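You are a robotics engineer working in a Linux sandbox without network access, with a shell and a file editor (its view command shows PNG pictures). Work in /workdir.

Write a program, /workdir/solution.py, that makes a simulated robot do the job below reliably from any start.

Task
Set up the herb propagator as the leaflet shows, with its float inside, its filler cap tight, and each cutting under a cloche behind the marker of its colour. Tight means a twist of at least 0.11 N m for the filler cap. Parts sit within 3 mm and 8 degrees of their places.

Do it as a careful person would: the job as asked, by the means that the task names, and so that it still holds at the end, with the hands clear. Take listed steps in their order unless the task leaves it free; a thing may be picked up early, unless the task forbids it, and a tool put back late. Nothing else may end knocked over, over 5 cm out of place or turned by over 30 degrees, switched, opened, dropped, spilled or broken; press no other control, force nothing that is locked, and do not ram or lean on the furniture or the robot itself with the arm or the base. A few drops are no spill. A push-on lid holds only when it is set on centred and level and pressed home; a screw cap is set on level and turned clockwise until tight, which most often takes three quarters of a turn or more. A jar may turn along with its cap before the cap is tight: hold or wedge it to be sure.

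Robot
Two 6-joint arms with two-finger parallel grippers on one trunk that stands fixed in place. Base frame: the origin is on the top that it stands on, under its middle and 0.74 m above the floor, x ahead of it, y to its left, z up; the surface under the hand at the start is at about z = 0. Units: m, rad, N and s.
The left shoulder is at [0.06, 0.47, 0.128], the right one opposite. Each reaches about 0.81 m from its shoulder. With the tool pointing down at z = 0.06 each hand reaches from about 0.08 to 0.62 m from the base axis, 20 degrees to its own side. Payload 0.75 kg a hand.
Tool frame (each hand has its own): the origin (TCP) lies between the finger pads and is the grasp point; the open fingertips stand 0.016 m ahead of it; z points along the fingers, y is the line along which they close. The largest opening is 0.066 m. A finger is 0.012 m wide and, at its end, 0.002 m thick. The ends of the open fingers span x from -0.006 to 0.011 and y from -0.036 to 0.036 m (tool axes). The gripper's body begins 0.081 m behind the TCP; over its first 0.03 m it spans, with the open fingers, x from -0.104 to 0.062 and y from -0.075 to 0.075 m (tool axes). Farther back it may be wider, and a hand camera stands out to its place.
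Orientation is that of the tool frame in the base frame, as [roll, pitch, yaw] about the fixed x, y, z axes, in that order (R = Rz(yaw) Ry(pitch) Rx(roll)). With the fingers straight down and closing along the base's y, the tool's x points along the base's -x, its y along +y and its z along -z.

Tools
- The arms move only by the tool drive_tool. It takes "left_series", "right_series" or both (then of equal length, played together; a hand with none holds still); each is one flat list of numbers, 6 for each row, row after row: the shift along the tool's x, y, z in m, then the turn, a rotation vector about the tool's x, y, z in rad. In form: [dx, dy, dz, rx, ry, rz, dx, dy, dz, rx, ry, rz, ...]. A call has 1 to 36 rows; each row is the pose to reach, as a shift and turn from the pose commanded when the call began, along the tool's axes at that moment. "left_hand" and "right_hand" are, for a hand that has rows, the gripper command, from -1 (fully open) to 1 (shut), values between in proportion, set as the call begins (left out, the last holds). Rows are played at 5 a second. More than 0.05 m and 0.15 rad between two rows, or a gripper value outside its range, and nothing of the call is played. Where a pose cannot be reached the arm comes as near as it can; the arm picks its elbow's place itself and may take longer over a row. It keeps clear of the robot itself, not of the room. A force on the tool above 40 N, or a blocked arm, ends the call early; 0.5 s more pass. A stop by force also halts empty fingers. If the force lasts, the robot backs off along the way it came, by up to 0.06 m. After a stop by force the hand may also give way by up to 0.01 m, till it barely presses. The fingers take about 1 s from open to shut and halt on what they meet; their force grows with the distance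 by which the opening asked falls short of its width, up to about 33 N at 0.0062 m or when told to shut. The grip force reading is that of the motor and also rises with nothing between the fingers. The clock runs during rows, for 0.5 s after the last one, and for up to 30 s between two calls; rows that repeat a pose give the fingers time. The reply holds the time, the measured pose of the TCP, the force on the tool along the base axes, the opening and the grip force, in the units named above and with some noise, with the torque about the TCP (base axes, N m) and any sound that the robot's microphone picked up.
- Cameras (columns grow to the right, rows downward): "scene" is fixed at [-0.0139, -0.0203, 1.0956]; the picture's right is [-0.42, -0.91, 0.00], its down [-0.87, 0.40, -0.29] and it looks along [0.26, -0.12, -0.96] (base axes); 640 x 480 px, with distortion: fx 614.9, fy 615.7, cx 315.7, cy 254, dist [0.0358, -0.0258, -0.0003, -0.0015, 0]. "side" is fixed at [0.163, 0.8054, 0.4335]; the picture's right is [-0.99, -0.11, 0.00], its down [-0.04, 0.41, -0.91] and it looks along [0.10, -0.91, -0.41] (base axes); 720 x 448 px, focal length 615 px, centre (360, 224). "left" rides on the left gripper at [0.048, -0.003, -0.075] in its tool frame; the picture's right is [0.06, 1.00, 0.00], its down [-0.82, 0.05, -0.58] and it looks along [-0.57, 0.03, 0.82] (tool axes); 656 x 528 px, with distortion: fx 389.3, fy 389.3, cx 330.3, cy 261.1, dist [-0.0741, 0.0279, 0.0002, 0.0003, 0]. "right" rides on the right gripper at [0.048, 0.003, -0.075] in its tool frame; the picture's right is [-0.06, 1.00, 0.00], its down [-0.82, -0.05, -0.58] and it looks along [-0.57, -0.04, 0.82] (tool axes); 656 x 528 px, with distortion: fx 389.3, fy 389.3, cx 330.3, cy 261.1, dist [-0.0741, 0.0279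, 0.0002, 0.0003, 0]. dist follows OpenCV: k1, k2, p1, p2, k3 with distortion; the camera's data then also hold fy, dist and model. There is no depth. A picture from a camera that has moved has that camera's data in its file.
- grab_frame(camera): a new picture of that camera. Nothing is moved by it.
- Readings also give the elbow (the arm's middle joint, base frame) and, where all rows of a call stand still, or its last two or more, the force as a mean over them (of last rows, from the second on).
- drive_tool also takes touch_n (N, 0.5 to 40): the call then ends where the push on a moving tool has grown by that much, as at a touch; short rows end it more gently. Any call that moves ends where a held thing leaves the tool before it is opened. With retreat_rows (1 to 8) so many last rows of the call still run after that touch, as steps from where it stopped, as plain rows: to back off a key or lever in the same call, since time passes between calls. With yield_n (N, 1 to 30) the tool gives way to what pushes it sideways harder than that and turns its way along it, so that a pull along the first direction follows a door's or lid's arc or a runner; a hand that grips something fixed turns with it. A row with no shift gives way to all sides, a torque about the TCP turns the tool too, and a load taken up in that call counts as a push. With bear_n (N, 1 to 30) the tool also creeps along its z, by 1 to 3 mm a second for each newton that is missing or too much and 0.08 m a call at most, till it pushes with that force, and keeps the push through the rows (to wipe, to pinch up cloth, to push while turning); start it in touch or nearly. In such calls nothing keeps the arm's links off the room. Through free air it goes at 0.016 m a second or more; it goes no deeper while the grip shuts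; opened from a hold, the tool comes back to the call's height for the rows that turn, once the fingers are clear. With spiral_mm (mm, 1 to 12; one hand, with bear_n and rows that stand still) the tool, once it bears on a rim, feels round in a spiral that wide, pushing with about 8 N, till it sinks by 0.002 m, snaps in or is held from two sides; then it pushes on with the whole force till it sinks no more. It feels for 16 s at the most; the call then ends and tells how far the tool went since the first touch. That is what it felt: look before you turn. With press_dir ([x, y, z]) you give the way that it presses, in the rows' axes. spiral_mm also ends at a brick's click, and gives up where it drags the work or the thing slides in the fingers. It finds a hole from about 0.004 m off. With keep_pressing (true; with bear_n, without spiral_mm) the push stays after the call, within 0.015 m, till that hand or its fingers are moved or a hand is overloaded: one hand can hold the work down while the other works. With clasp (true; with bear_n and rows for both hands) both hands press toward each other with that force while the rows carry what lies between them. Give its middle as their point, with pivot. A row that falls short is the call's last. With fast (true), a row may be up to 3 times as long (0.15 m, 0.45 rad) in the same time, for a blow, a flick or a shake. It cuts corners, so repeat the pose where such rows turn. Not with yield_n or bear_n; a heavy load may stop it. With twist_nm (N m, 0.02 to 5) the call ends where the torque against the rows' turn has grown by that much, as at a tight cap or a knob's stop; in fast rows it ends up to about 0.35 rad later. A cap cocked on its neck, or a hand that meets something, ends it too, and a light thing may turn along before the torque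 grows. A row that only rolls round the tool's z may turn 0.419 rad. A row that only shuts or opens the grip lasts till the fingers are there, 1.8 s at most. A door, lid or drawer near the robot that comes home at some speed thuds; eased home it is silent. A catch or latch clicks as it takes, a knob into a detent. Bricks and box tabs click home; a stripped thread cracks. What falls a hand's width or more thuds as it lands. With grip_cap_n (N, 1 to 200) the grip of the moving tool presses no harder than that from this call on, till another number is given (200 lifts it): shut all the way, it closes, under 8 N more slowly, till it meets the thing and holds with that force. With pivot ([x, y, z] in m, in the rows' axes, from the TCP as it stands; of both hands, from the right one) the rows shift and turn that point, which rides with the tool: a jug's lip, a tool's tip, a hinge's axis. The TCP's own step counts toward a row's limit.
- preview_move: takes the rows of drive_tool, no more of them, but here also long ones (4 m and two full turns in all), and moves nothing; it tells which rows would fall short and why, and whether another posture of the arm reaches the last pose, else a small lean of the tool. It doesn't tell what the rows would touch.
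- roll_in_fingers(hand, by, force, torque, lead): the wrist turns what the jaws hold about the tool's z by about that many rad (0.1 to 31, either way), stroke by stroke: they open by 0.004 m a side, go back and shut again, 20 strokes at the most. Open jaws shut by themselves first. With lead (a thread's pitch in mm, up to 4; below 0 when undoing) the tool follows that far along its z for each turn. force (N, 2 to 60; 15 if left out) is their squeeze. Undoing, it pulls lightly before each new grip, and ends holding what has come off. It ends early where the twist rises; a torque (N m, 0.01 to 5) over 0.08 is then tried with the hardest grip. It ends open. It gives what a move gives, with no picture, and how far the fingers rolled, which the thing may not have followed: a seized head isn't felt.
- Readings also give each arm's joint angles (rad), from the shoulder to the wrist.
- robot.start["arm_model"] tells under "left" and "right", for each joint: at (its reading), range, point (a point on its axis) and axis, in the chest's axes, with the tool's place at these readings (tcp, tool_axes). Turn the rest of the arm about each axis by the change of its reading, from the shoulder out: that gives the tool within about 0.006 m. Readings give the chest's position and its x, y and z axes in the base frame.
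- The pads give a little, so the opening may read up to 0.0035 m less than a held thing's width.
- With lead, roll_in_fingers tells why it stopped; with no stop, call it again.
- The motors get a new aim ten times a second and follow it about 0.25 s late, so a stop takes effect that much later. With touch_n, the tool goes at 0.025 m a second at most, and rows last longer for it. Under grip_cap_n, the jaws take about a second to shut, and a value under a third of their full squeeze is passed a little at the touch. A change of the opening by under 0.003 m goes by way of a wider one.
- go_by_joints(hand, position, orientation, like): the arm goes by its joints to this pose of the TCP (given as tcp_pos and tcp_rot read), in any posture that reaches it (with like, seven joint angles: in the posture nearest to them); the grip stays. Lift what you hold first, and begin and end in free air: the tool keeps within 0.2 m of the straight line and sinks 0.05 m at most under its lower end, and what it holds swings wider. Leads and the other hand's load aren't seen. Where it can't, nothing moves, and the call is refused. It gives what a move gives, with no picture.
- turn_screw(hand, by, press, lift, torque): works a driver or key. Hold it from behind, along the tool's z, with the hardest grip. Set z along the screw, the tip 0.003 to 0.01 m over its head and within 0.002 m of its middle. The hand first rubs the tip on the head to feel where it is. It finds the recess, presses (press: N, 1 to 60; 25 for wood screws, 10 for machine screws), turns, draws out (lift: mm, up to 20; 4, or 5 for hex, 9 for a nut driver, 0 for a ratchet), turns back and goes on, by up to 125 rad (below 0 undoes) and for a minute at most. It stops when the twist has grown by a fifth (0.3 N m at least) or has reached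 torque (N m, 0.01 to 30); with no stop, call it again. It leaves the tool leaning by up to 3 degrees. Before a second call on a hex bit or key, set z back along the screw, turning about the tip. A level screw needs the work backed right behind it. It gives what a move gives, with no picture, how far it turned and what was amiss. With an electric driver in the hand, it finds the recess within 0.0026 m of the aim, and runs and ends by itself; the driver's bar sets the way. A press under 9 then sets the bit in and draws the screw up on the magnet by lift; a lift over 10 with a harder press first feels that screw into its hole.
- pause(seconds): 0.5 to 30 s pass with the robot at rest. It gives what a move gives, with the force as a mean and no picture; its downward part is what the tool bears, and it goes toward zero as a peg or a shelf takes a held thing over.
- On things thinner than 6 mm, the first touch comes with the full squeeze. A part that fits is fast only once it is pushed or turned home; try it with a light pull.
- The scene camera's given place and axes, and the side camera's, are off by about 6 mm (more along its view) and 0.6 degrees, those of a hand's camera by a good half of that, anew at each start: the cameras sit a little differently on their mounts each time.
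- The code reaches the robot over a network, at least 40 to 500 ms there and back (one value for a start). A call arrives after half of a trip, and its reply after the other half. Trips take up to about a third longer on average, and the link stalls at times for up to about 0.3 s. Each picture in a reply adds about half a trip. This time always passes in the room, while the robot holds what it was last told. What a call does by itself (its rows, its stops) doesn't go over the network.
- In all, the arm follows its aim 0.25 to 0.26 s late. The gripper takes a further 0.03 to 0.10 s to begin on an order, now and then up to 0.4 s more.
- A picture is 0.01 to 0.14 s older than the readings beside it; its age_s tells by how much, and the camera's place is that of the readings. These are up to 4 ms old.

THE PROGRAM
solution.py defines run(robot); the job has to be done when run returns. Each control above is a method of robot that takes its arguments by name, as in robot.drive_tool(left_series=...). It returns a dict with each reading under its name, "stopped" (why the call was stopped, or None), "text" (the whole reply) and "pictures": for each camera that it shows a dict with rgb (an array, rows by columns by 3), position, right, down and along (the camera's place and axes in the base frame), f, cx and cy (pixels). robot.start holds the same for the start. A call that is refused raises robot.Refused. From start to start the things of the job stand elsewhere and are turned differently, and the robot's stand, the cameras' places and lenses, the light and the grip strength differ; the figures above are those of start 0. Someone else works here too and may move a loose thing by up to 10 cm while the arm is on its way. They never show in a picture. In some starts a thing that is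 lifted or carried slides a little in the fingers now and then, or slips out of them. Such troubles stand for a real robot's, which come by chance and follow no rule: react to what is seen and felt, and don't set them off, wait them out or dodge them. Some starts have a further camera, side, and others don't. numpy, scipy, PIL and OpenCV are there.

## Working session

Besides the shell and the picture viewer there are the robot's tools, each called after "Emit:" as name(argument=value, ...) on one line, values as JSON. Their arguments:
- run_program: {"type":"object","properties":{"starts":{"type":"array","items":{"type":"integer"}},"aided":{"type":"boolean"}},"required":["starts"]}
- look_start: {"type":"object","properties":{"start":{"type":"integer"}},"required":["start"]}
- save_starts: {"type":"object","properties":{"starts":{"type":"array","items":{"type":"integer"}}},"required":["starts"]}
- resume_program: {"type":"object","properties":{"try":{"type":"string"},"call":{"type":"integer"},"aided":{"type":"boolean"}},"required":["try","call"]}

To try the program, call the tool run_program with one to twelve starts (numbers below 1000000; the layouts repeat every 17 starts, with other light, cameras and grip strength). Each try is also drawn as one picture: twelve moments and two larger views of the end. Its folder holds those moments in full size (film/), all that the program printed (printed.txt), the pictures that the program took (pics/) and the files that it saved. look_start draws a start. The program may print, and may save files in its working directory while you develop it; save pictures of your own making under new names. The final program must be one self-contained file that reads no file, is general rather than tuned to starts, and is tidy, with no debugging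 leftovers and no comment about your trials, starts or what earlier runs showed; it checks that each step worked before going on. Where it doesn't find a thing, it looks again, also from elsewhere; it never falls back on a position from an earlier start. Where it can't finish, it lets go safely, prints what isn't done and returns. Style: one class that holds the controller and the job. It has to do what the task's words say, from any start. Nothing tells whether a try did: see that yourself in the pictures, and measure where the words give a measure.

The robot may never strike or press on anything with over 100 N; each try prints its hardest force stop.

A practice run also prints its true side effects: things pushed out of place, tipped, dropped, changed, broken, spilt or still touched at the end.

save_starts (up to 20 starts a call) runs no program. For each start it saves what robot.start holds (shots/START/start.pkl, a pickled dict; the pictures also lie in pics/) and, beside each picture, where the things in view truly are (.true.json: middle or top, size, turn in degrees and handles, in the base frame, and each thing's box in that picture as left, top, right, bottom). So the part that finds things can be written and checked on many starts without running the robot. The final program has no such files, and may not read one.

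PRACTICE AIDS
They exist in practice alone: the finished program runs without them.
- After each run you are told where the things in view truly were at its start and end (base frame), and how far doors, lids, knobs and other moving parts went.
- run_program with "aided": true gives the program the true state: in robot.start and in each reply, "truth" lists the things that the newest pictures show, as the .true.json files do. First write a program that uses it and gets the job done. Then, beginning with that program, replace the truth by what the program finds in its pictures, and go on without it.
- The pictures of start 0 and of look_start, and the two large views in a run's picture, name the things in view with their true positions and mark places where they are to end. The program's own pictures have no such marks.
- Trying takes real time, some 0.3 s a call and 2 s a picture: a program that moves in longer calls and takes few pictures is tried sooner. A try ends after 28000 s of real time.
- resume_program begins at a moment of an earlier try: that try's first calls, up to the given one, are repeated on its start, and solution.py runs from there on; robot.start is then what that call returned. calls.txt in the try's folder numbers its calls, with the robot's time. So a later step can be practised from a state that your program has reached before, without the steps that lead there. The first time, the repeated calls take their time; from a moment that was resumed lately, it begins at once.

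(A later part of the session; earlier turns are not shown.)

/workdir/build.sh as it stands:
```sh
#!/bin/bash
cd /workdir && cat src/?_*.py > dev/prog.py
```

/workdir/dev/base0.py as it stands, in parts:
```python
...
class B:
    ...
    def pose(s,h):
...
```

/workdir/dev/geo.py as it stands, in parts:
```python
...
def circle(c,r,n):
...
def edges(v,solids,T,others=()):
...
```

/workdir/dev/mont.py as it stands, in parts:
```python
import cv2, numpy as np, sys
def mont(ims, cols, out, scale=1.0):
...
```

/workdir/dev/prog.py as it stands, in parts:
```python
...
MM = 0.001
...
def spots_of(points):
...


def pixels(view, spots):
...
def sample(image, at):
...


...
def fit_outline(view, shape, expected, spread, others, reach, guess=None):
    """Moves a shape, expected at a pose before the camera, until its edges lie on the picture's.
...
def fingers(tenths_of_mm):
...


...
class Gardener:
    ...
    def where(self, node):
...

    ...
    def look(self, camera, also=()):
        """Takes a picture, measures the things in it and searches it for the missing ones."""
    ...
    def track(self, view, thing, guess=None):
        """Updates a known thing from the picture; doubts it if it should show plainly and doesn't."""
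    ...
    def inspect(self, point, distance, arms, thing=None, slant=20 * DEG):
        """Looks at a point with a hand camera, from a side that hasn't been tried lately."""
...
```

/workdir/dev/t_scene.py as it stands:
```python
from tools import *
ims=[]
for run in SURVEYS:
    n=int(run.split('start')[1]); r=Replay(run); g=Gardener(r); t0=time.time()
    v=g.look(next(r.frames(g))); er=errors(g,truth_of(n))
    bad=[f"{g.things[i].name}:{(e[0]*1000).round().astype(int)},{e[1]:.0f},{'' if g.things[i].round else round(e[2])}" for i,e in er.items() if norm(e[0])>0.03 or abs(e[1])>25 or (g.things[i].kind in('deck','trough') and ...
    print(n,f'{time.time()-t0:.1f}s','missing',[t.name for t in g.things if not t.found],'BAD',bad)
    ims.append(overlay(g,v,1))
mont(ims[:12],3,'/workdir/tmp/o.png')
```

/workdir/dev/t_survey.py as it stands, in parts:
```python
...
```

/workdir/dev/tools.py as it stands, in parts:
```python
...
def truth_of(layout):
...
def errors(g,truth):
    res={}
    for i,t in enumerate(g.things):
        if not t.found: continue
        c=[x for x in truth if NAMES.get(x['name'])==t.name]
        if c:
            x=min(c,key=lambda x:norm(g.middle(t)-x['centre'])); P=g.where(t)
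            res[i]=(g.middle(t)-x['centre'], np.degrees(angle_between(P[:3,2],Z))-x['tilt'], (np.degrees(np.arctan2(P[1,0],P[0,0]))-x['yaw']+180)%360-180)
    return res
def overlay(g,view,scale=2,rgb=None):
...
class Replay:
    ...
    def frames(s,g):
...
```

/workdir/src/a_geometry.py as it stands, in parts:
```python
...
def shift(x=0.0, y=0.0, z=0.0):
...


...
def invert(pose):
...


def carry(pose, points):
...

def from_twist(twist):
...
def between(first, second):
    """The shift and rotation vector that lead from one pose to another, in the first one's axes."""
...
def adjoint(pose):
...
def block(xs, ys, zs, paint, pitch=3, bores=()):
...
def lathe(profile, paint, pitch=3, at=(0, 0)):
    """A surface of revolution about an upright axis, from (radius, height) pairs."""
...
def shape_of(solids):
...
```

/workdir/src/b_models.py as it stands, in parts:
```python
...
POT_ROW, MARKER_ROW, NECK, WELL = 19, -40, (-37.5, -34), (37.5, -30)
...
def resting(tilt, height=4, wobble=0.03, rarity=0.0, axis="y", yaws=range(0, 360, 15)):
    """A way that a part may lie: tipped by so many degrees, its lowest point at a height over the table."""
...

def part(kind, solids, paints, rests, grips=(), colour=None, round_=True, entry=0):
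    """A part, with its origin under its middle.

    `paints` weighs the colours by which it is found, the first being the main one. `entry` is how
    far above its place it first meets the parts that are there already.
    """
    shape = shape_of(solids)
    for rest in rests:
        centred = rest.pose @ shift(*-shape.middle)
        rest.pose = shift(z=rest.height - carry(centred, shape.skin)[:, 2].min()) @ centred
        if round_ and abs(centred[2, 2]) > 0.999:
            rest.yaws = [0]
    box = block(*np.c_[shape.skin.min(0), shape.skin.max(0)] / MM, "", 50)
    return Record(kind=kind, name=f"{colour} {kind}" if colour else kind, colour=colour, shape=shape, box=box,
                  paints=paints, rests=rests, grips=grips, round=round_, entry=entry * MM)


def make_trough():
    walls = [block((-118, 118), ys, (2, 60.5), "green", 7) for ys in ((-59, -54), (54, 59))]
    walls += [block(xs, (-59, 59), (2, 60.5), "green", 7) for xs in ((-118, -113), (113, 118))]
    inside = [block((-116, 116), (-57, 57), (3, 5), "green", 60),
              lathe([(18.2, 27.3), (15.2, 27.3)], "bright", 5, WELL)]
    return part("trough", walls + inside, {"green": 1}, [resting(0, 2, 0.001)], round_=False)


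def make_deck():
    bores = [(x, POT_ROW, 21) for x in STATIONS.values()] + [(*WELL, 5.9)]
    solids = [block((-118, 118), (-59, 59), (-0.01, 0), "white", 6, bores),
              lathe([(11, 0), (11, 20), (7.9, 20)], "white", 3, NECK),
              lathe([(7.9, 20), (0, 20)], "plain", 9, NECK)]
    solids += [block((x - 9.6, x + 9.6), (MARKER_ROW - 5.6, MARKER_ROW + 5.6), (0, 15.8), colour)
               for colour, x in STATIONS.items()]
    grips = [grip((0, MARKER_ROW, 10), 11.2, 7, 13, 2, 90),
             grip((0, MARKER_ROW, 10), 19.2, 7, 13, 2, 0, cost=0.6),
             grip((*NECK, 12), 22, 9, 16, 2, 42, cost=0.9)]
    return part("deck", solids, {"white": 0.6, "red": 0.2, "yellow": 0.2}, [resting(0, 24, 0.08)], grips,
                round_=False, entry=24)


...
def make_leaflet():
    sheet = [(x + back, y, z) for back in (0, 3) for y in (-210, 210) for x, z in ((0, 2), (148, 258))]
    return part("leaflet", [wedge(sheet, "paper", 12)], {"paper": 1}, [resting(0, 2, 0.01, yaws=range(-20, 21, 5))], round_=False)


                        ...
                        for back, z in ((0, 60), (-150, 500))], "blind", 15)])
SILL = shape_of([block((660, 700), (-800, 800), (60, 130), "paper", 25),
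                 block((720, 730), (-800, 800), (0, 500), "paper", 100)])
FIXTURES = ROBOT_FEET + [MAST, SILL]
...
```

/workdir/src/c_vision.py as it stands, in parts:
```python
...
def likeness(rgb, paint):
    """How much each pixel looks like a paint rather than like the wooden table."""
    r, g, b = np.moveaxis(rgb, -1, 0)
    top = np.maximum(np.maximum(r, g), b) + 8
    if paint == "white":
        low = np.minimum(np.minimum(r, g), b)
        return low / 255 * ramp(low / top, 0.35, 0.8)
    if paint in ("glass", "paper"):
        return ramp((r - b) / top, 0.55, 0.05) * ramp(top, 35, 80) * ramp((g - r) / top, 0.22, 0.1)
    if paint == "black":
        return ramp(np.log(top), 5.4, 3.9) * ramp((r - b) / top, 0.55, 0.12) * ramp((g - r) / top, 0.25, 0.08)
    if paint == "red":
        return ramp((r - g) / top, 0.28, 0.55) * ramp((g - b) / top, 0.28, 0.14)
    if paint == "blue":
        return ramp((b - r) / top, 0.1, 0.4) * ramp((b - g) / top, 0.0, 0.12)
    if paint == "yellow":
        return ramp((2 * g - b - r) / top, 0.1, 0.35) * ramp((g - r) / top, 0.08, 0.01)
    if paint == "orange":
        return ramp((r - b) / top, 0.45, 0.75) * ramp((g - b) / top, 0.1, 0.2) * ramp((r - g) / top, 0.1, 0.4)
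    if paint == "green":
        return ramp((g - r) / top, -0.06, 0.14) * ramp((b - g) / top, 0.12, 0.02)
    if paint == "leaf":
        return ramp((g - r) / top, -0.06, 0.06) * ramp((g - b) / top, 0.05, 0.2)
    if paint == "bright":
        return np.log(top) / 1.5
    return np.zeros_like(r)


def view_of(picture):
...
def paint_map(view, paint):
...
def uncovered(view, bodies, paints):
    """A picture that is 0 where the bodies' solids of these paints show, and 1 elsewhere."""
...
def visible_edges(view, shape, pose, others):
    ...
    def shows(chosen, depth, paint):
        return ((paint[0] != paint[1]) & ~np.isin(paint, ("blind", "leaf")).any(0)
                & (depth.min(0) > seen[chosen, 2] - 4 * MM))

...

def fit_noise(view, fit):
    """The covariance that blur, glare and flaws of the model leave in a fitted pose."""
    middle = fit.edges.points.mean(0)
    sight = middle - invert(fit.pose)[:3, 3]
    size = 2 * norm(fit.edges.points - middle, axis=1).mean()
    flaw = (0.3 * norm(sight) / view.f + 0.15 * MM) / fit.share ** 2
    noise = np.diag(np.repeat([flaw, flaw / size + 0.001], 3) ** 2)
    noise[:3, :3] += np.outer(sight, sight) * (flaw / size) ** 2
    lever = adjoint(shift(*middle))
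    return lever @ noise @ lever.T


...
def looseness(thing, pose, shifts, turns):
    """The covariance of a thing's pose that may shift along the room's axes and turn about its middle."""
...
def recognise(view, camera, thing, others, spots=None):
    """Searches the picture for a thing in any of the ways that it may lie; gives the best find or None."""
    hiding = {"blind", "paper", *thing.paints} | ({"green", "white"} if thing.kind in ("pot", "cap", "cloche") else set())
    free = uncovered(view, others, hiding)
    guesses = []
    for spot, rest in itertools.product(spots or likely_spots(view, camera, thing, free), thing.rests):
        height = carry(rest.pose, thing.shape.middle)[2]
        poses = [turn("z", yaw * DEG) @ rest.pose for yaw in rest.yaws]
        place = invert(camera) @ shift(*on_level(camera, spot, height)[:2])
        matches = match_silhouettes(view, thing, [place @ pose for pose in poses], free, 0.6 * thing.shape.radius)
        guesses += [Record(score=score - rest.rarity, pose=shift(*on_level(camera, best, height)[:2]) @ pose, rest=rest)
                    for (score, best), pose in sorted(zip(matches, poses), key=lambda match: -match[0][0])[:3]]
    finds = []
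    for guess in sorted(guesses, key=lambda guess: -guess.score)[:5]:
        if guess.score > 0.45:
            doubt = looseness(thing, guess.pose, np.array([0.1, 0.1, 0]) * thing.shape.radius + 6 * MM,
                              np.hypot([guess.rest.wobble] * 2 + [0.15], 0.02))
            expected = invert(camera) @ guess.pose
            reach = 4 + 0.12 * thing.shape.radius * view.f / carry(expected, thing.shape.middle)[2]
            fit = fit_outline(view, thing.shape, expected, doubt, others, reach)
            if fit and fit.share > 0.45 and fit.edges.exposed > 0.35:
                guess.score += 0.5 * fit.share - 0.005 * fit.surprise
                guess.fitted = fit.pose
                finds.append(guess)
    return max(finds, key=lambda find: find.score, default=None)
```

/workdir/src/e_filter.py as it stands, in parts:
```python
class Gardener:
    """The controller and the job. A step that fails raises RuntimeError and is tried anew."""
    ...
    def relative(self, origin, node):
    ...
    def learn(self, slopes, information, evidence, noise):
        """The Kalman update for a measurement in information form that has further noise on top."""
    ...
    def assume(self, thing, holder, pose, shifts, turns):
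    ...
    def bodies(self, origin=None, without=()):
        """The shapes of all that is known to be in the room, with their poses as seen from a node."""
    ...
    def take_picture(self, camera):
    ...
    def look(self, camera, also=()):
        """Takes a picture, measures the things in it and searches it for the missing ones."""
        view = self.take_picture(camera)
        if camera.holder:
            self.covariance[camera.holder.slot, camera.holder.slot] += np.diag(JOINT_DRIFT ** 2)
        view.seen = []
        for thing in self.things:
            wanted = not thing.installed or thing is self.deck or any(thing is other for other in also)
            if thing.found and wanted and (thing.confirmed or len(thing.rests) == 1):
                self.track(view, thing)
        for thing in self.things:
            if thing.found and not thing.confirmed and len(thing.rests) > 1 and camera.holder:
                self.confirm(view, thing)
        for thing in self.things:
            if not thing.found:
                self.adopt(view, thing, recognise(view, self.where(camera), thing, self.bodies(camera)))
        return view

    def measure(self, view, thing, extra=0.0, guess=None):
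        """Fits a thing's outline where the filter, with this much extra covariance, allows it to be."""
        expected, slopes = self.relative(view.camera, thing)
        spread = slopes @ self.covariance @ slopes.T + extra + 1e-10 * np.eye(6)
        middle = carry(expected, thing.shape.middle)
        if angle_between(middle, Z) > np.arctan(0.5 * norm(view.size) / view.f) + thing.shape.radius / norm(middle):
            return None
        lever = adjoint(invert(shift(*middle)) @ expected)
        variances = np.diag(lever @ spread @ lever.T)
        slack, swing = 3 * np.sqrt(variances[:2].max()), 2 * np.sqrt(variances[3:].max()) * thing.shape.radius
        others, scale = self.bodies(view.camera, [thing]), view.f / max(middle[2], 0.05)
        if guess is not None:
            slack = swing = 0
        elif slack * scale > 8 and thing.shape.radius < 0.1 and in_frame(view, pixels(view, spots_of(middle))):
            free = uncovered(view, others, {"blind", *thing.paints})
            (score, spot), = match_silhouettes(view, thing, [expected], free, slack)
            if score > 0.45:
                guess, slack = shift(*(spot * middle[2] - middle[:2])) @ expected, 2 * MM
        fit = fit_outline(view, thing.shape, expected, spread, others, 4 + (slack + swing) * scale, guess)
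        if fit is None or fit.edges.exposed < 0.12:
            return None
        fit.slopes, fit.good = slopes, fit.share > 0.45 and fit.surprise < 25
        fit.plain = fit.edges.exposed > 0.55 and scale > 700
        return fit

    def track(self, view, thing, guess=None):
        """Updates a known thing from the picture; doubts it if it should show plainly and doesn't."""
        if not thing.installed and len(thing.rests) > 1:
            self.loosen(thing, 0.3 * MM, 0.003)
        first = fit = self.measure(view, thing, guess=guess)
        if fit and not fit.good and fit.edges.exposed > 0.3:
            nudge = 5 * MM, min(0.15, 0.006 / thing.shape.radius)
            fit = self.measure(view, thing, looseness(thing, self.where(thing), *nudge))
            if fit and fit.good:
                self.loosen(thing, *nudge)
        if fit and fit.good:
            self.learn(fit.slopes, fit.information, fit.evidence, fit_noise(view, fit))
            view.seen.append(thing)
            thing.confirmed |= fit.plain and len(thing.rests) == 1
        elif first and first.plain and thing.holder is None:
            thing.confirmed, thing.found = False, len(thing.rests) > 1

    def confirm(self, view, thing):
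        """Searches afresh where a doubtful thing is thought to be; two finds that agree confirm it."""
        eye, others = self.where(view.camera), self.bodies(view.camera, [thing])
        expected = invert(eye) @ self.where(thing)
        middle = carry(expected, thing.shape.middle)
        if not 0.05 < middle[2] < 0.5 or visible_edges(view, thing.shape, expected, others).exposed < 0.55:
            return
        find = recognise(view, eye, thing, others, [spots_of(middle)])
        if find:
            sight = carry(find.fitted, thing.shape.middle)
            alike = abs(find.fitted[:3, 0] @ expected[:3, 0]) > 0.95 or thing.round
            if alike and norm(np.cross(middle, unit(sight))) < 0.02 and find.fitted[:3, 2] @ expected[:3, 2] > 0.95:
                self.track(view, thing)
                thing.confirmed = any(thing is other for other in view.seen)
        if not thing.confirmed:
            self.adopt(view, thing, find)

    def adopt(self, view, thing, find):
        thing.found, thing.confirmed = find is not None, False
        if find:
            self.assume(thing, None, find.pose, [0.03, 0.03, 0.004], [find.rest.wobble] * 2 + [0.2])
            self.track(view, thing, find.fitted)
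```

```bash
cd /workdir/dev && cat >> tools.py <<'E'
def fit_picture(view,fit,size=500,pad=15):
    seen=carry(fit.pose,fit.edges.points); P=pixels(view,spots_of(seen))
    lo=np.maximum(P.min(0)-pad,0).astype(int); hi=np.minimum(P.max(0)+pad,view.size).astype(int); k=size/(hi-lo).max()
    im=cv2.resize(np.ascontiguousarray(view.rgb[lo[1]:hi[1],lo[0]:hi[0],::-1]).astype(np.uint8),None,fx=k,fy=k,interpolation=cv2.INTER_CUBIC)
    for p,m in zip(P,fit.matched): cv2.circle(im,tuple(int(round(v)) for v in (p-lo+.5)*k-.5),1,(255,255,0) if m else (255,0,255),-1)
    cv2.putText(im,f'{fit.share:.2f} s{fit.surprise:.0f} e{fit.edges.exposed:.2f}',(3,14),0,0.5,(0,0,255),1)
    return im
class Spy(Gardener):
    def measure(s,view,thing,*a,**k):
        f=super().measure(view,thing,*a,**k)
        if not hasattr(s,'fits'): s.fits=[]
        if f: s.fits.append((view,thing,f))
        return f
E
python3 - <<'E'
from tools import *
ims=[]
for run in ['010_start1','010_start8','010_start11']:
    r=Replay(run); g=Spy(r)
    for k,cam in enumerate(r.frames(g)):
        g.look(cam)
        if k==4: break
    F=[(v,f) for v,t,f in g.fits if t.kind=='trough' and f.edges.exposed>0.6]
    ims+=[fit_picture(v,f,430) for v,f in (F[0],F[1],F[-1])]
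mont(ims,3,'/workdir/tmp/o.png')
E
```

```text
(no output)
```

View /workdir/tmp/o.png

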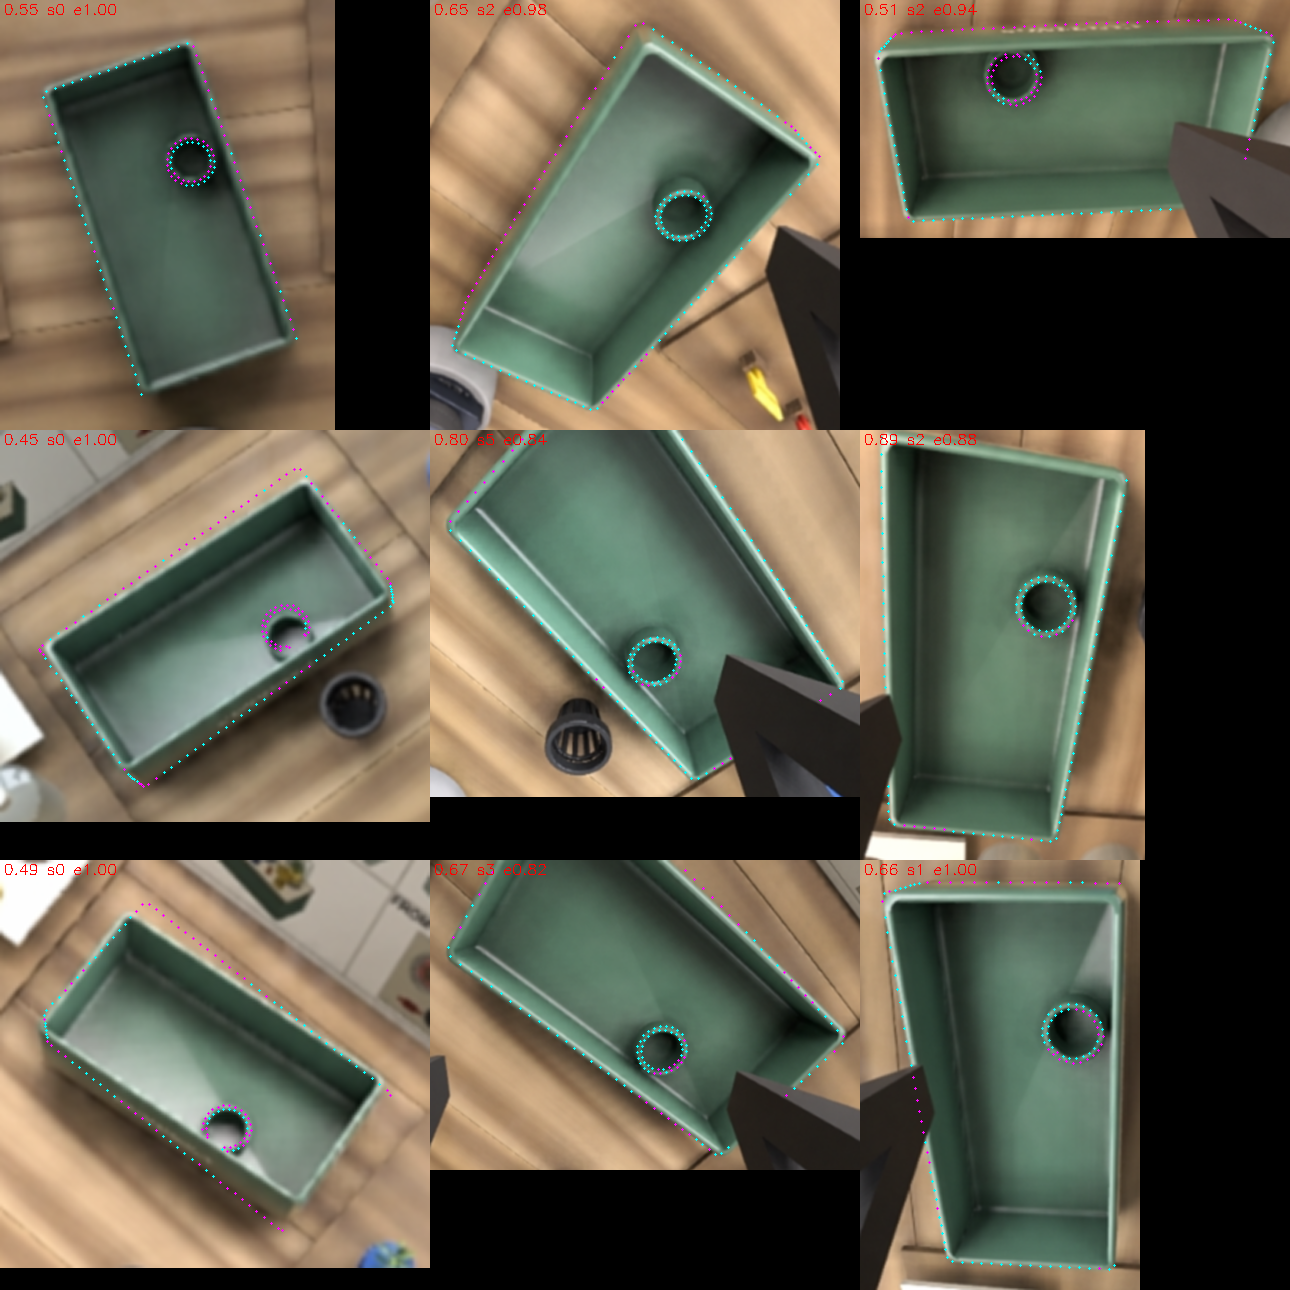

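```bash
cd /workdir && python3 - <<'E'
p='/workdir/src/b_models.py'; s=open(p).read()
a=s.index("def make_trough"); b=s.index("def make_deck")
s=s[:a]+'''def make_trough():
    """The glazed outside mirrors the table, so only the rim and the well count as edges."""
    def walls(outer, inner, zs, paint, pitch):
        x0, x1, y0, y1 = 118 - inner, 118 - outer, 59 - inner, 59 - outer
        spans = [((-x0, x0), (y0, y1)), ((-x0, x0), (-y1, -y0)), ((x0, x1), (-y0, y0)), ((-x1, -x0), (-y0, y0))]
        return [block(xs, ys, zs, paint, pitch) for xs, ys in spans]

    solids = walls(0.1, 4.7, (60, 60.6), "rim", 6) + walls(0.2, 2, (2, 60), "", 8) + walls(2, 4.6, (4, 60), "green", 99)
    solids += [block((-115, 115), (-56, 56), (3, 5), "green", 99),
               lathe([(18.2, 27.3), (15.2, 27.3)], "rim", 5, WELL)]
    return part("trough", solids, {"green": 1}, [resting(0, 2, 0.001)], round_=False)


'''+s[b:]
open(p,'w').write(s)
p='/workdir/src/c_vision.py'; s=open(p).read()
s=s.replace('''    if paint == "bright":
        return np.log(top) / 1.5
''','''    if paint == "bright":
        return np.log(top) / 1.5
    if paint == "rim":
        return likeness(rgb, "green") + np.log(top) / 1.5
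''')
open(p,'w').write(s)
p='/workdir/src/e_filter.py'; s=open(p).read()
s=s.replace('''            nudge = 5 * MM, min(0.15, 0.006 / thing.shape.radius)
''','''            upright = np.array([0, 0, 1]) if thing is self.trough else np.full(3, 0.5)
            nudge = 8 * MM * (1 - upright), min(0.3, 0.012 / thing.shape.radius) * upright
''')
s=s.replace("[0.03, 0.03, 0.004], [find.rest.wobble] * 2 + [0.2])","[0.03, 0.03, min(0.005, 0.3 * wobble)], [wobble, wobble, 0.2])").replace("""        if find:
            self.assume(""","""        if find:
            wobble = find.rest.wobble
            self.assume(""")
open(p,'w').write(s)
E
./build.sh; cd dev; python3 - <<'E'
from tools import *
ims=[]
for run in ['010_start1','010_start8','010_start11']:
    r=Replay(run); g=Spy(r)
    for k,cam in enumerate(r.frames(g)):
        g.look(cam)
        if k==4: break
    F=[(v,f) for v,t,f in g.fits if t.kind=='trough' and f.edges.exposed>0.6]
    ims+=[fit_picture(v,f,400) for v,f in (F[0],F[-1])]
for run in ['009_start0','010_start13']:
    r=Replay(run); g=Gardener(r); cam=next(r.frames(g)); v=g.take_picture(cam); t=g.things[0]
    ims.append(cv2.resize(cv2.cvtColor((paint_map(v,'paper')*(.3+.7*uncovered(v,g.bodies(cam),{'blind','paper'}))*255).astype(np.uint8),cv2.COLOR_GRAY2BGR),(400,300)))
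mont(ims,4,'/workdir/tmp/o.png')
E
```

```text
(no output)
```

View /workdir/tmp/o.png

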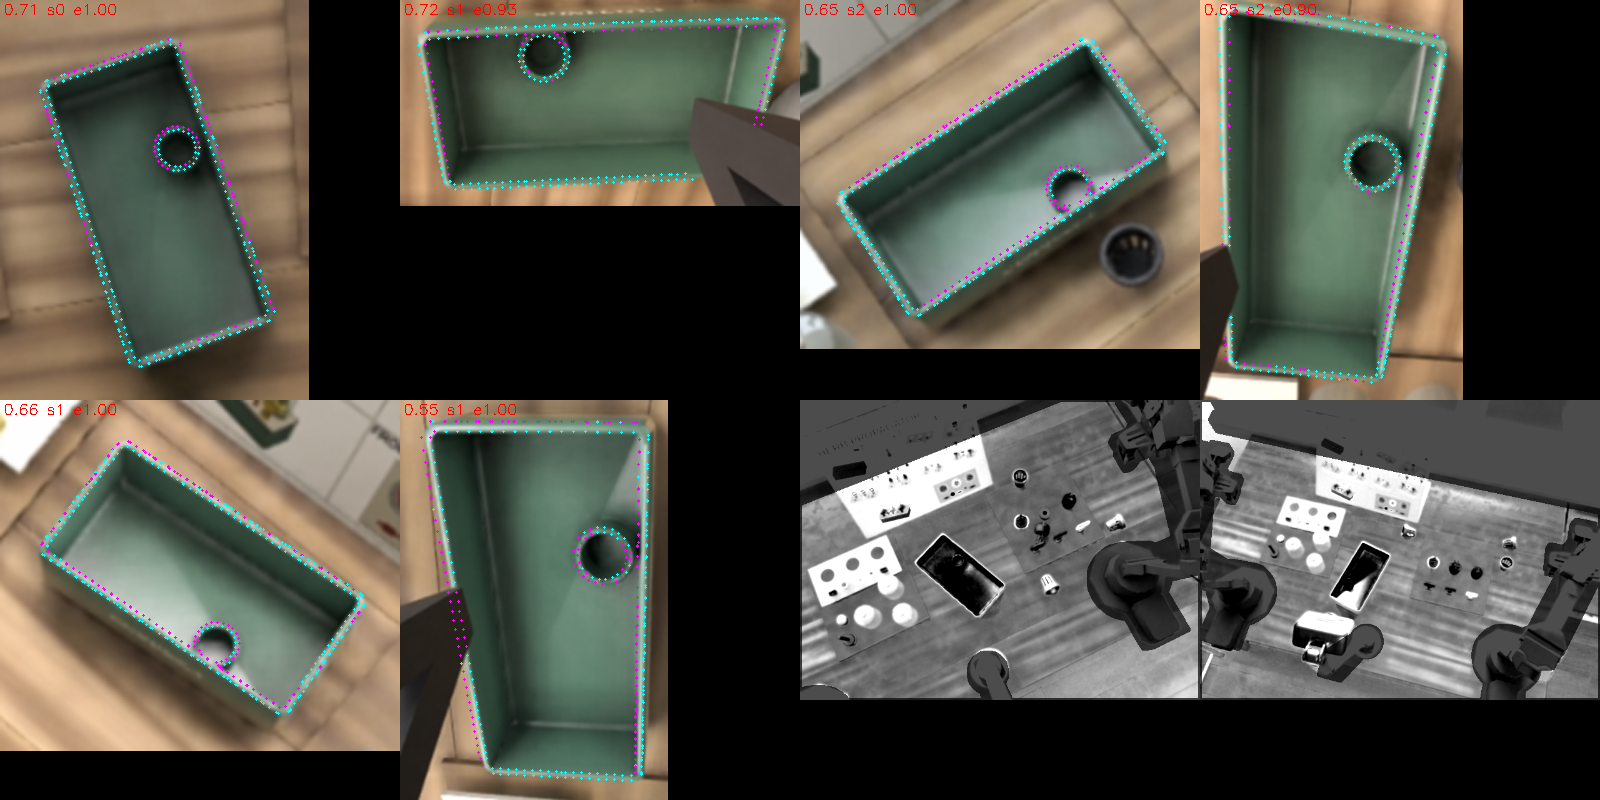

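```bash
cd /workdir/dev && cat > t_cal.py <<'E'
from tools import *
class Old:
    def __init__(s,run):
        s.L=pickle.load(open(f'/workdir/runs/{run}/log.pkl','rb')); s.start=s.L[0]['r']
    def grab_frame(s,camera): return s.cur['r']
    frames=Replay.frames
out={}
for run in ['004_start0','004_start6']:
    r=Old(run); g=Spy(r); views=[]; A=g.arms[0]
    for k,cam in enumerate(r.frames(g)):
        if k==0: v=g.look(cam)
        else: v=g.take_picture(cam); v.seen=[]
        if 1<=k<=24:
            g.fits=[]; g.track(v,g.deck)
            if k in(1,2,3,4,8,16,24): print(k,[(round(f.share,2),round(f.surprise)) for _,_,f in g.fits],'off',A.offsets*1e3,'mount',between(A.camera.given,A.camera.pose)*1e3)
        if k: v.eye=g.where(cam); v.others=g.bodies(cam,[g.trough]); v.opening=cam.holder.opening; v.mount=cam.pose.copy(); v.given=cam.given; v.name=cam.name; v.truth=r.cur['r'].get('truth'); v.camera=None; v.maps={}; v.rgb=v.rgb.astype(np.float16); views.append(v)
    print('sd',np.sqrt(np.diag(g.covariance)[A.camera.slot])*1e3, errors(g,truth_of(int(run[-1])))[2])
    out[run]=(views,g.where(g.deck),g.where(g.trough))
    for v in views[0:64:9]:
        if v.name!='left': continue
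        v2=Record(**vars(v)); v2.rgb=v.rgb.astype(np.float32); v2.maps={}
        A_=adjoint(v.given); sp=A_@np.diag(np.r_[[.0035]*3,[.006]*3]**2)@A_.T
        f=fit_outline(v2,fingers(round(v.opening*1e4)),invert(v.given),sp,[],30)
        print('  fingers',v.opening,round(f.share,2),between(invert(v.mount),f.pose)*1e3)
pickle.dump(out,open('/workdir/tmp/v004.pkl','wb'))
E
python3 t_cal.py
```

```text
1 [(np.float64(0.54), 4)] off [ -1.13    2.308  -0.249   3.568 -15.672  48.693] mount [ 1.336 -0.417  1.491  1.168  0.708 -1.484]
2 [(np.float64(0.96), 2)] off [ -1.177   2.084  -0.442   2.471 -20.188  46.771] mount [-1.353  0.194  2.211 -0.994 -1.019 -2.172]
3 [(np.float64(0.91), 3)] off [ -1.592   0.668   0.282  10.255 -20.383  48.374] mount [-1.291  0.837  3.503  0.775  1.917 -0.077]
4 [(np.float64(0.95), 4)] off [ -3.565  -1.659  -1.245   7.317 -16.147  42.049] mount [-0.724  1.023  6.108  3.009  1.908  0.107]
8 [(np.float64(0.95), 2)] off [ -1.405   1.19   -3.087   2.622 -14.165  49.76 ] mount [-0.823  2.337  3.947  4.022  1.096 -0.576]
16 [(np.float64(0.96), 0)] off [ -1.269   2.033  -3.961   1.838 -13.256  50.051] mount [-1.005  2.257  3.936  3.602  1.561 -0.241]
24 [(np.float64(0.93), 3)] off [ -0.838   2.869  -5.588   1.055 -12.329  51.008] mount [-1.     2.193  3.897  3.473  1.5   -0.223]
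sd [0.391 0.428 0.573 1.003 3.489 4.868] (array([ 0.004, -0.001,  0.006]), np.float64(0.2094646048724971), np.float64(0.1882937339365185))
  fingers 0.0662 1.0 [ 3.488  2.285  0.842  1.982  0.975 -3.073]
  fingers 0.0662 1.0 [-0.138  0.321  1.32   0.569  2.582 -2.554]
  fingers 0.0662 0.93 [-0.02   0.222  1.557  0.311  3.301 -2.307]
  fingers 0.0662 0.99 [ 0.001  0.27   1.441  1.076  2.877 -1.54 ]
  fingers 0.0662 1.0 [-0.027  0.164  1.541  0.645  3.001 -2.85 ]
1 [(np.float64(0.17), 1), (np.float64(0.16), 1)] off [0. 0. 0. 0. 0. 0.] mount [0. 0. 0. 0. 0. 0.]
2 [(np.float64(0.96), 3)] off [  0.323   4.366   1.713 -31.923 -12.043  11.101] mount [-1.364  0.     1.049 -0.574  0.71   0.339]
3 [(np.float64(0.97), 5)] off [  1.925   1.352   2.925 -33.963   7.191  18.183] mount [ 0.4   -1.702  2.574  0.34   1.604  0.39 ]
4 [(np.float64(0.95), 1)] off [  2.399   2.143   2.34  -34.628   8.128  19.639] mount [ 1.228 -1.838  2.656  0.617 -0.618 -1.371]
8 [(np.float64(0.95), 0)] off [  1.909   2.734   6.856 -31.852   8.651  19.354] mount [ 2.332 -1.683  2.61   2.272 -3.828 -3.696]
16 [(np.float64(0.97), 1)] off [  3.22    2.255   6.594 -32.049   8.843  21.504] mount [ 2.452 -1.949  3.204  2.104 -4.452 -4.265]
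24 [(np.float64(0.98), 0)] off [  3.111   2.455   6.4   -32.091   8.887  21.871] mount [ 2.345 -1.924  3.25   2.316 -4.318 -4.152]Traceback (most recent call last):
  File "/workdir/dev/t_cal.py", line 17, in <module>
    print('sd',np.sqrt(np.diag(g.covariance)[A.camera.slot])*1e3, errors(g,truth_of(int(run[-1])))[2])
                                                                  ~~~~~~~~~~~~~~~~~~~~~~~~~~~~~~~~^^^
KeyError: 2
```

```bash
cd /workdir/dev && sed -i 's/g.fits=\[\]; g.track(v,g.deck)/g.fits=[]; g.track(v,g.deck); g.deck.found=True/' t_cal.py && python3 t_cal.py | tail -6 && cat > t_rim.py <<'E'
from tools import *
D=pickle.load(open('/workdir/tmp/v004.pkl','rb'))
rows=[]
for run,(views,deck,trough) in D.items():
    ims=[]
    for v in views[24:54:2]:
        v.rgb=v.rgb.astype(np.float32); v.maps={}
        if v.name!='left': continue
        xs,ys=np.meshgrid(np.arange(-130,130,.5),np.arange(-70,70,.5))
        P=carry(invert(v.eye)@trough,np.stack([xs,ys,np.full(xs.shape,60.6)],-1)*MM)
        im=np.ascontiguousarray(sample(v.rgb,pixels(v,spots_of(P)))[:,:,::-1].astype(np.uint8))
        for d in (0,5):
            for x in range(-110,111,10):
                for y in (-59+d,59-d): im[int((y+70)*2),int((x+130)*2)]=(255,0,255)
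            for y in range(-50,51,10):
                for x in (-118+d,118-d): im[int((y+70)*2),int((x+130)*2)]=(255,0,255)
        ims.append(im)
    rows+=ims[:6]
mont(rows,3,'/workdir/tmp/o.png')
E
python3 t_rim.py
```

```text
sd [0.413 0.412 0.552 1.015 3.489 4.872] (array([-0.001,  0.002,  0.004]), np.float64(0.22547465037904696), np.float64(0.005344048190551121))
  fingers 0.0658 0.96 [ 0.274 -2.17  -2.987 -1.071 -0.532  4.089]
  fingers 0.0658 0.99 [ 0.448 -0.197  0.347  4.187  0.727  3.398]
  fingers 0.0658 0.85 [ 0.25  -0.165  0.885  4.442  1.447  3.303]
  fingers 0.0658 0.96 [ 0.258 -0.227  0.973  4.227  1.173  3.006]
  fingers 0.0658 1.0 [ 0.261 -0.217  0.837  4.33   0.433  3.16 ]
```

View /workdir/tmp/o.png

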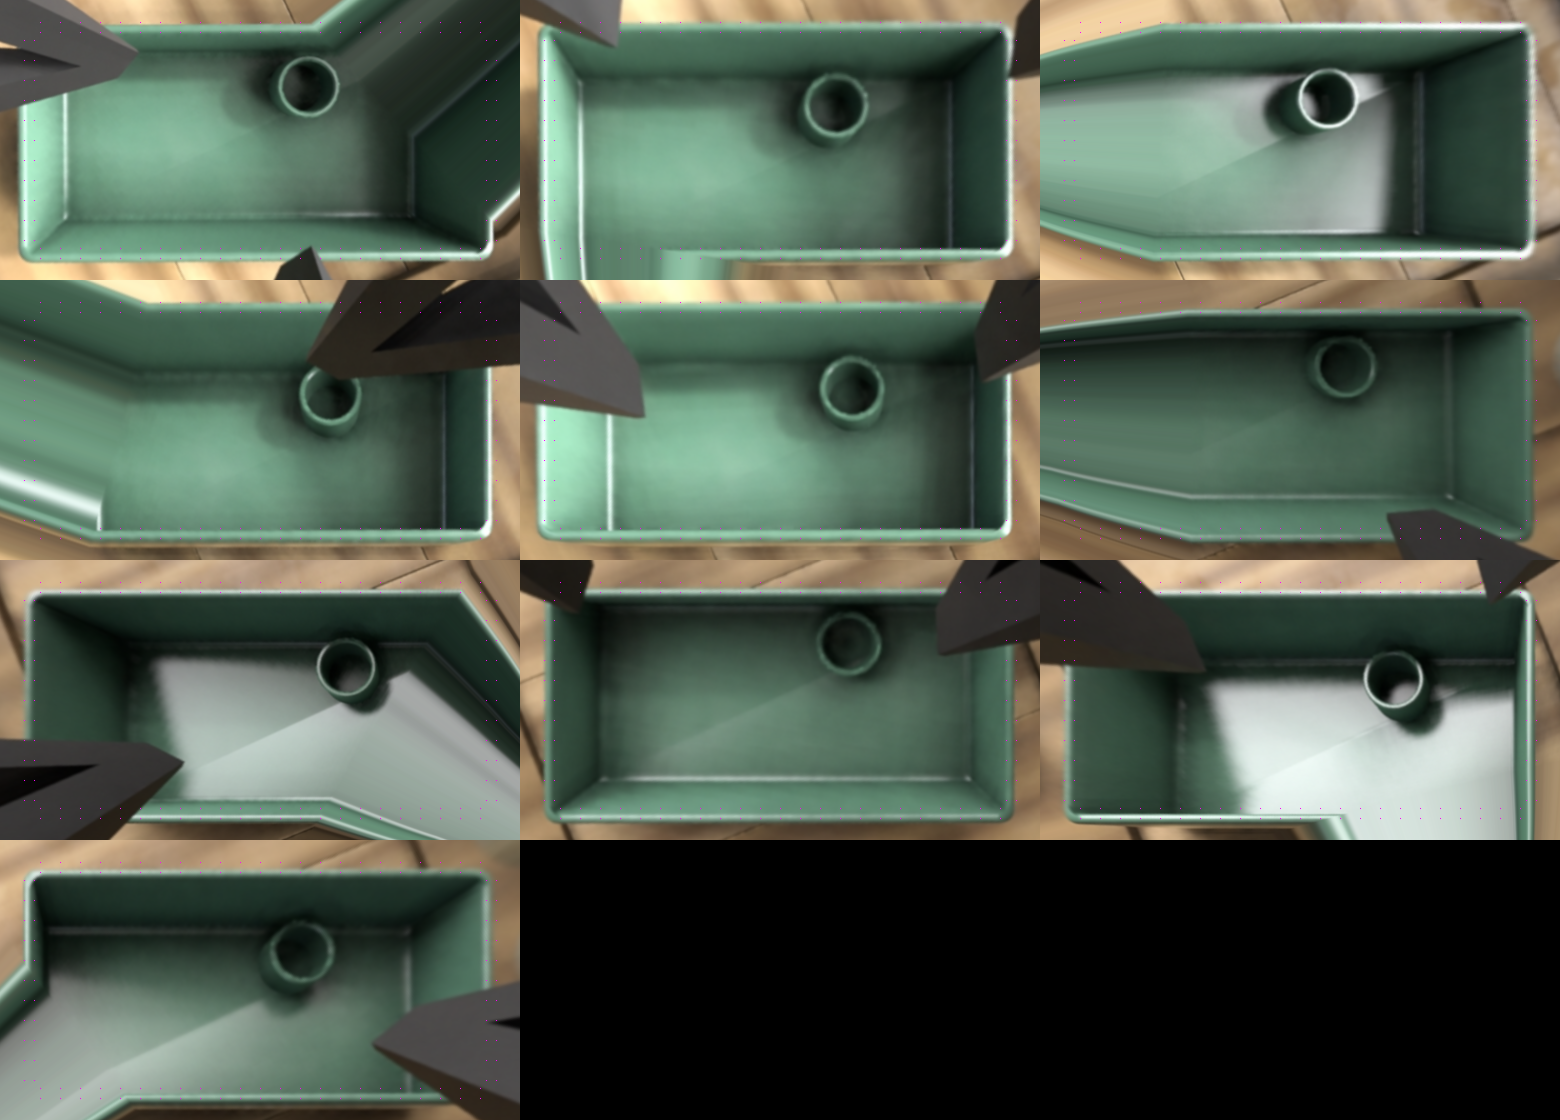

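```bash
cd /workdir && python3 - <<'E'
p='/workdir/src/b_models.py'; s=open(p).read()
a=s.index('    solids = walls(0.1, 4.7'); b=s.index('    return part("trough"')
s=s[:a]+'''    solids = [*walls(0.1, 2.5, (59.5, 60.6), "rim", 5), *walls(2.5, 4.7, (59.5, 60.6), "soft", 99),
              *walls(0.2, 2, (2, 59.5), "", 8), *walls(2, 4.6, (4, 59.5), "green", 99),
              block((-115, 115), (-56, 56), (3, 5), "green", 99),
              lathe([(18.2, 27.3), (16.5, 27.3)], "soft", 9, WELL), lathe([(16.5, 27.3), (15.2, 27.3)], "rim", 3, WELL)]
'''+s[b:]
s=s.replace('''SILL = shape_of([block((660, 700), (-800, 800), (60, 130), "paper", 25),
                 block((720, 730), (-800, 800), (0, 500), "paper", 100)])''','''SILL = shape_of([block((660, 700), (-800, 800), (60, 130), "soft", 25),
                 block((720, 730), (-800, 800), (0, 500), "soft", 100)])''')
open(p,'w').write(s)
p='/workdir/src/c_vision.py'; s=open(p).read()
s=s.replace('("blind", "leaf")','("blind", "leaf", "soft")')
open(p,'w').write(s)
E
./build.sh; cd dev; cat > t_rim2.py <<'E'
from tools import *
import inspect
D=pickle.load(open('/workdir/tmp/v004.pkl','rb'))
src=inspect.getsource(prog.make_trough)
for z0,z1,o,wz in [(59.5,60.6,0.1,27.3),(60.5,61.5,0.1,27.3),(59,61.5,0.3,27.3),(58,60.6,0.1,27.3)]:
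    ns=dict(vars(prog)); exec(src.replace('59.5',str(z0)).replace('60.6',str(z1)).replace('walls(0.1',f'walls({o}').replace('walls(0.2',f'walls({o+.1}').replace('27.3',str(wz)),ns); t=ns['make_trough']()
    print(z0,z1,o,wz)
    for run,(views,deck,trough) in D.items():
        V=[v for v in views[24:54] if v.name=='left']
        T=trough.copy(); T[2,3]=deck[2,3]-.030
        for it in range(3):
            E=[];S=[]
            for v in V:
                v.rgb=v.rgb.astype(np.float32)
                f=fit_outline(v,t.shape,invert(v.eye)@T,looseness(t,T,[.004,.004,.002],[.005,.005,.02]),v.others,12 if it==0 else 6)
                E.append(between(T@shift(z=.06),v.eye@f.pose@shift(z=.06))); S.append(f.share)
            T=T@shift(z=.06)@from_twist(np.median(E,0))@shift(z=-.06)
        print('  ',run,'share',np.mean(S).round(2),np.min(S).round(2),'sd',np.std(E,0)*1e3,'z',(T[2,3]-deck[2,3]+.03)*1e3)
E
python3 t_rim2.py
```

```text
59.5 60.6 0.1 27.3
   004_start0 share 0.93 0.76 sd [0.729 0.613 0.58  0.68  0.919 1.707] z -0.5758659340784449
   004_start6 share 0.82 0.65 sd [0.628 0.771 1.679 0.722 1.044 2.437] z -1.4312629948200206
60.5 61.5 0.1 27.3
   004_start0 share 0.94 0.82 sd [0.817 0.602 0.616 0.987 1.085 1.657] z -1.4571678842874303
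   004_start6 share 0.84 0.75 sd [0.776 0.764 1.656 0.796 0.884 2.503] z -2.3571520604135783
59 61.5 0.3 27.3
   004_start0 share 0.94 0.8 sd [0.713 0.581 0.637 0.927 1.125 1.431] z -0.946319486005983
   004_start6 share 0.83 0.72 sd [0.681 0.717 1.525 0.717 0.858 2.351] z -1.7739621818985278
58 60.6 0.1 27.3
   004_start0 share 0.92 0.71 sd [0.805 0.722 0.646 0.736 0.855 1.581] z -0.6235015091985812
   004_start6 share 0.81 0.66 sd [0.63  0.781 1.679 0.744 1.162 2.468] z -1.4490018616968996
```

```bash
cd /workdir && python3 - <<'E'
p='/workdir/src/b_models.py'; s=open(p).read()
s=s.replace('"soft", 25),','"paper", 25),').replace('"soft", 100)','"paper", 100)')
s=s.replace("walls(0.1, 2.5, (59.5, 60.6)","walls(0.3, 2.5, (59, 61)").replace("(59.5, 60.6)","(59, 61)").replace("walls(0.2, 2, (2, 59.5)","walls(0.4, 2, (2, 59)").replace("(4, 59.5)","(4, 59)")
s=s.replace("round_=True, entry=0):","round_=True, entry=0, flaw=0.25, crisp=0.45):").replace("round=round_, entry=entry * MM)","round=round_, entry=entry * MM, flaw=flaw * MM, crisp=crisp)")
s=s.replace('''it first meets the parts that are there already.
''','''it first meets the parts that are there already. `flaw` is how far its edges
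    may seem off, and `crisp` the share of them that a good fit finds at the least.
''')
s=s.replace("[resting(0, 2, 0.001)], round_=False)","[resting(0, 2, 0.001)], round_=False, flaw=0.5, crisp=0.55)")
s=s.replace("round_=False, entry=24)","round_=False, entry=24, flaw=0.15, crisp=0.7)")
s=s.replace('{"paper": 1}, [resting(0, 2, 0.01, yaws=range(-20, 21, 5))], round_=False)','{"paper": 1.5}, [resting(0, 2, 0.01, yaws=range(-20, 21, 5))],\n                round_=False, flaw=4, crisp=0.35)')
open(p,'w').write(s)
p='/workdir/src/c_vision.py'; s=open(p).read()
s=s.replace("def fit_noise(view, fit):","def fit_noise(view, fit, flaw):").replace("view.f + 0.15 * MM) / fit.share","view.f + flaw) / fit.share")
s=s.replace("fit.share > 0.45 and fit.edges.exposed > 0.35","fit.share > thing.crisp and fit.edges.exposed > 0.3")
open(p,'w').write(s)
p='/workdir/src/e_filter.py'; s=open(p).read()
s=s.replace("fit_noise(view, fit))","fit_noise(view, fit, thing.flaw))").replace("fit.share > 0.45 and","fit.share > thing.crisp and")
s=s.replace("slack * scale > 8 and thing.shape.radius < 0.1 and in_frame","slack * scale > 8 and slack > 0.1 * thing.shape.radius and in_frame").replace("@ expected, 2 * MM","@ expected, 0.05 * thing.shape.radius")
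s=s.replace('''        view.seen = []
        for thing''','''            self.gauge_fingers(view, camera.holder)
        view.seen = []
        for thing''')
s=s.replace('''    def measure(self''','''    def gauge_fingers(self, view, arm):
        """Learns from the open fingers where the camera sits on the hand, while that is still unknown."""
        expected, slopes = self.relative(arm.camera, arm)
        spread = slopes @ self.covariance @ slopes.T
        if spread[1, 1] > MM ** 2:
            fit = fit_outline(view, fingers(round(arm.opening * 1e4)), expected, spread, [], 30)
            if fit and fit.share > 0.8:
                self.learn(slopes, fit.information, fit.evidence, fit_noise(view, fit, 0.3 * MM))

    def measure(self''')
open(p,'w').write(s)
E
./build.sh; cd dev; export OMP_NUM_THREADS=1 OPENBLAS_NUM_THREADS=1; sed -i "s/res\[i\]=(g.middle(t)-x\['centre'\],/res[i]=(g.middle(t)-x['centre']-(P[:3,2]*.0065 if t.kind=='deck' else 0),/" tools.py; python3 t_scene.py 2>&1 | grep -v "\[\] BAD \[\]"; python3 t_survey.py 2>&1 | tail -14
```

```text
0 6.2s missing ['leaflet'] BAD ['yellow cutting:[ 30 -21  -5],8,']
1 4.6s missing [] BAD ['pot:[-35 394   1],77,']
3 3.7s missing ['blue marker'] BAD []
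5 5.9s missing ['yellow cutting'] BAD ['pot:[ 20 -23   4],0,', 'pot:[ 20 -24   4],-1,', 'pot:[ 49 463   4],-0,', 'cap:[ 298 -450   -4],0,']
13 5.7s missing ['leaflet'] BAD []
0 12s [ 3. -3. -1.] missing [] unconf ['blue cutting', 'pot'] BAD []
1 10s [-5. -1.  0.] missing ['trough'] unconf ['pot'] BAD ['pot:[148 411   1],77,']
2 9s [ 1. -3.  0.] missing ['trough'] unconf ['deck', 'pot'] BAD ['pot:[ 74 356   4],0,']
3 9s [1. 2. 1.] missing [] unconf [] BAD []
5 15s [-2. -4.  1.] missing ['trough'] unconf ['yellow cutting', 'pot', 'cloche', 'cap'] BAD ['float:[ 5  1 -3],1,', 'yellow cutting:[-6  1 -7],1,', 'cloche:[ 5  0 -2],0,', 'cloche:[ 5  3 -3],0,', 'cap:[ 278 -432   -5],0,']
7 9s [-0. -1.  1.] missing [] unconf [] BAD []
8 9s [-6.  1. -0.] missing [] unconf ['float'] BAD []
10 9s [ 1. -2. -1.] missing [] unconf ['float', 'pot'] BAD ['yellow cutting:[ 6 -1  6],3,']
11 9s [-1. -2. -0.] missing [] unconf ['float'] BAD []
12 10s [2. 2. 0.] missing [] unconf ['pot', 'cloche'] BAD []
13 11s [ 3.  1. -0.] missing ['yellow marker'] unconf ['cloche'] BAD []
15 9s [ 3. -2. -0.] missing [] unconf ['pot'] BAD []
16 9s [-4.  0. -1.] missing ['trough'] unconf ['pot'] BAD []
```

```bash
cd /workdir && ls src && cd dev && export OMP_NUM_THREADS=1 OPENBLAS_NUM_THREADS=1 && python3 - <<'E'
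from tools import *
ims=[]
for run in ['010_start1','010_start2','010_start5','010_start16']:
    r=Replay(run); g=Spy(r); out=[]
    for k,cam in enumerate(r.frames(g)):
        g.fits=[]; v=g.look(cam)
        if k==0 and run in('010_start1','010_start5'): ims.append(cv2.resize(overlay(g,v,1),(400,300),interpolation=cv2.INTER_AREA)); print('leaflet',g.where(g.things[0])[:3,3])
        F=[f for _,t,f in g.fits if t.kind=='trough']
        if F: out.append((k,[(round(float(f.share),2),round(float(f.edges.exposed),2)) for f in F]))
        if F and F[0].plain and not F[-1].good: ims.append(fit_picture(v,F[0],400))
    print(run,out)
mont(ims[:8],4,'/workdir/tmp/o.png')
E
```

```text
a_geometry.py
b_models.py
c_vision.py
d_reach.py
e_filter.py
f_motion.py
leaflet [ 0.449 -0.202  0.   ]
010_start1 [(0, [(0.67, 1.0)]), (1, [(0.57, 0.97)]), (2, [(0.41, 0.53), (0.34, 0.54)]), (3, [(0.75, 0.28)]), (4, [(0.66, 0.92)]), (5, [(0.38, 0.66), (0.36, 0.69)])]
010_start2 [(0, [(0.76, 1.0)]), (1, [(0.95, 0.48)]), (2, [(0.89, 0.78)]), (3, [(0.87, 0.75)]), (4, [(0.38, 0.79), (0.38, 0.79)])]
leaflet [-0.077 -0.258  0.   ]
010_start5 [(0, [(0.93, 0.98)]), (1, [(0.69, 1.0)]), (2, [(0.09, 0.16)]), (3, [(0.88, 0.51)]), (4, [(0.37, 0.91), (0.35, 0.92)])]
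010_start16 [(0, [(0.77, 1.0)]), (1, [(0.7, 0.97)]), (2, [(0.54, 0.52), (0.58, 0.52)]), (3, [(0.81, 0.23)]), (4, [(0.39, 0.89), (0.42, 0.89), (0.48, 0.88), (0.55, 0.88)])]
```

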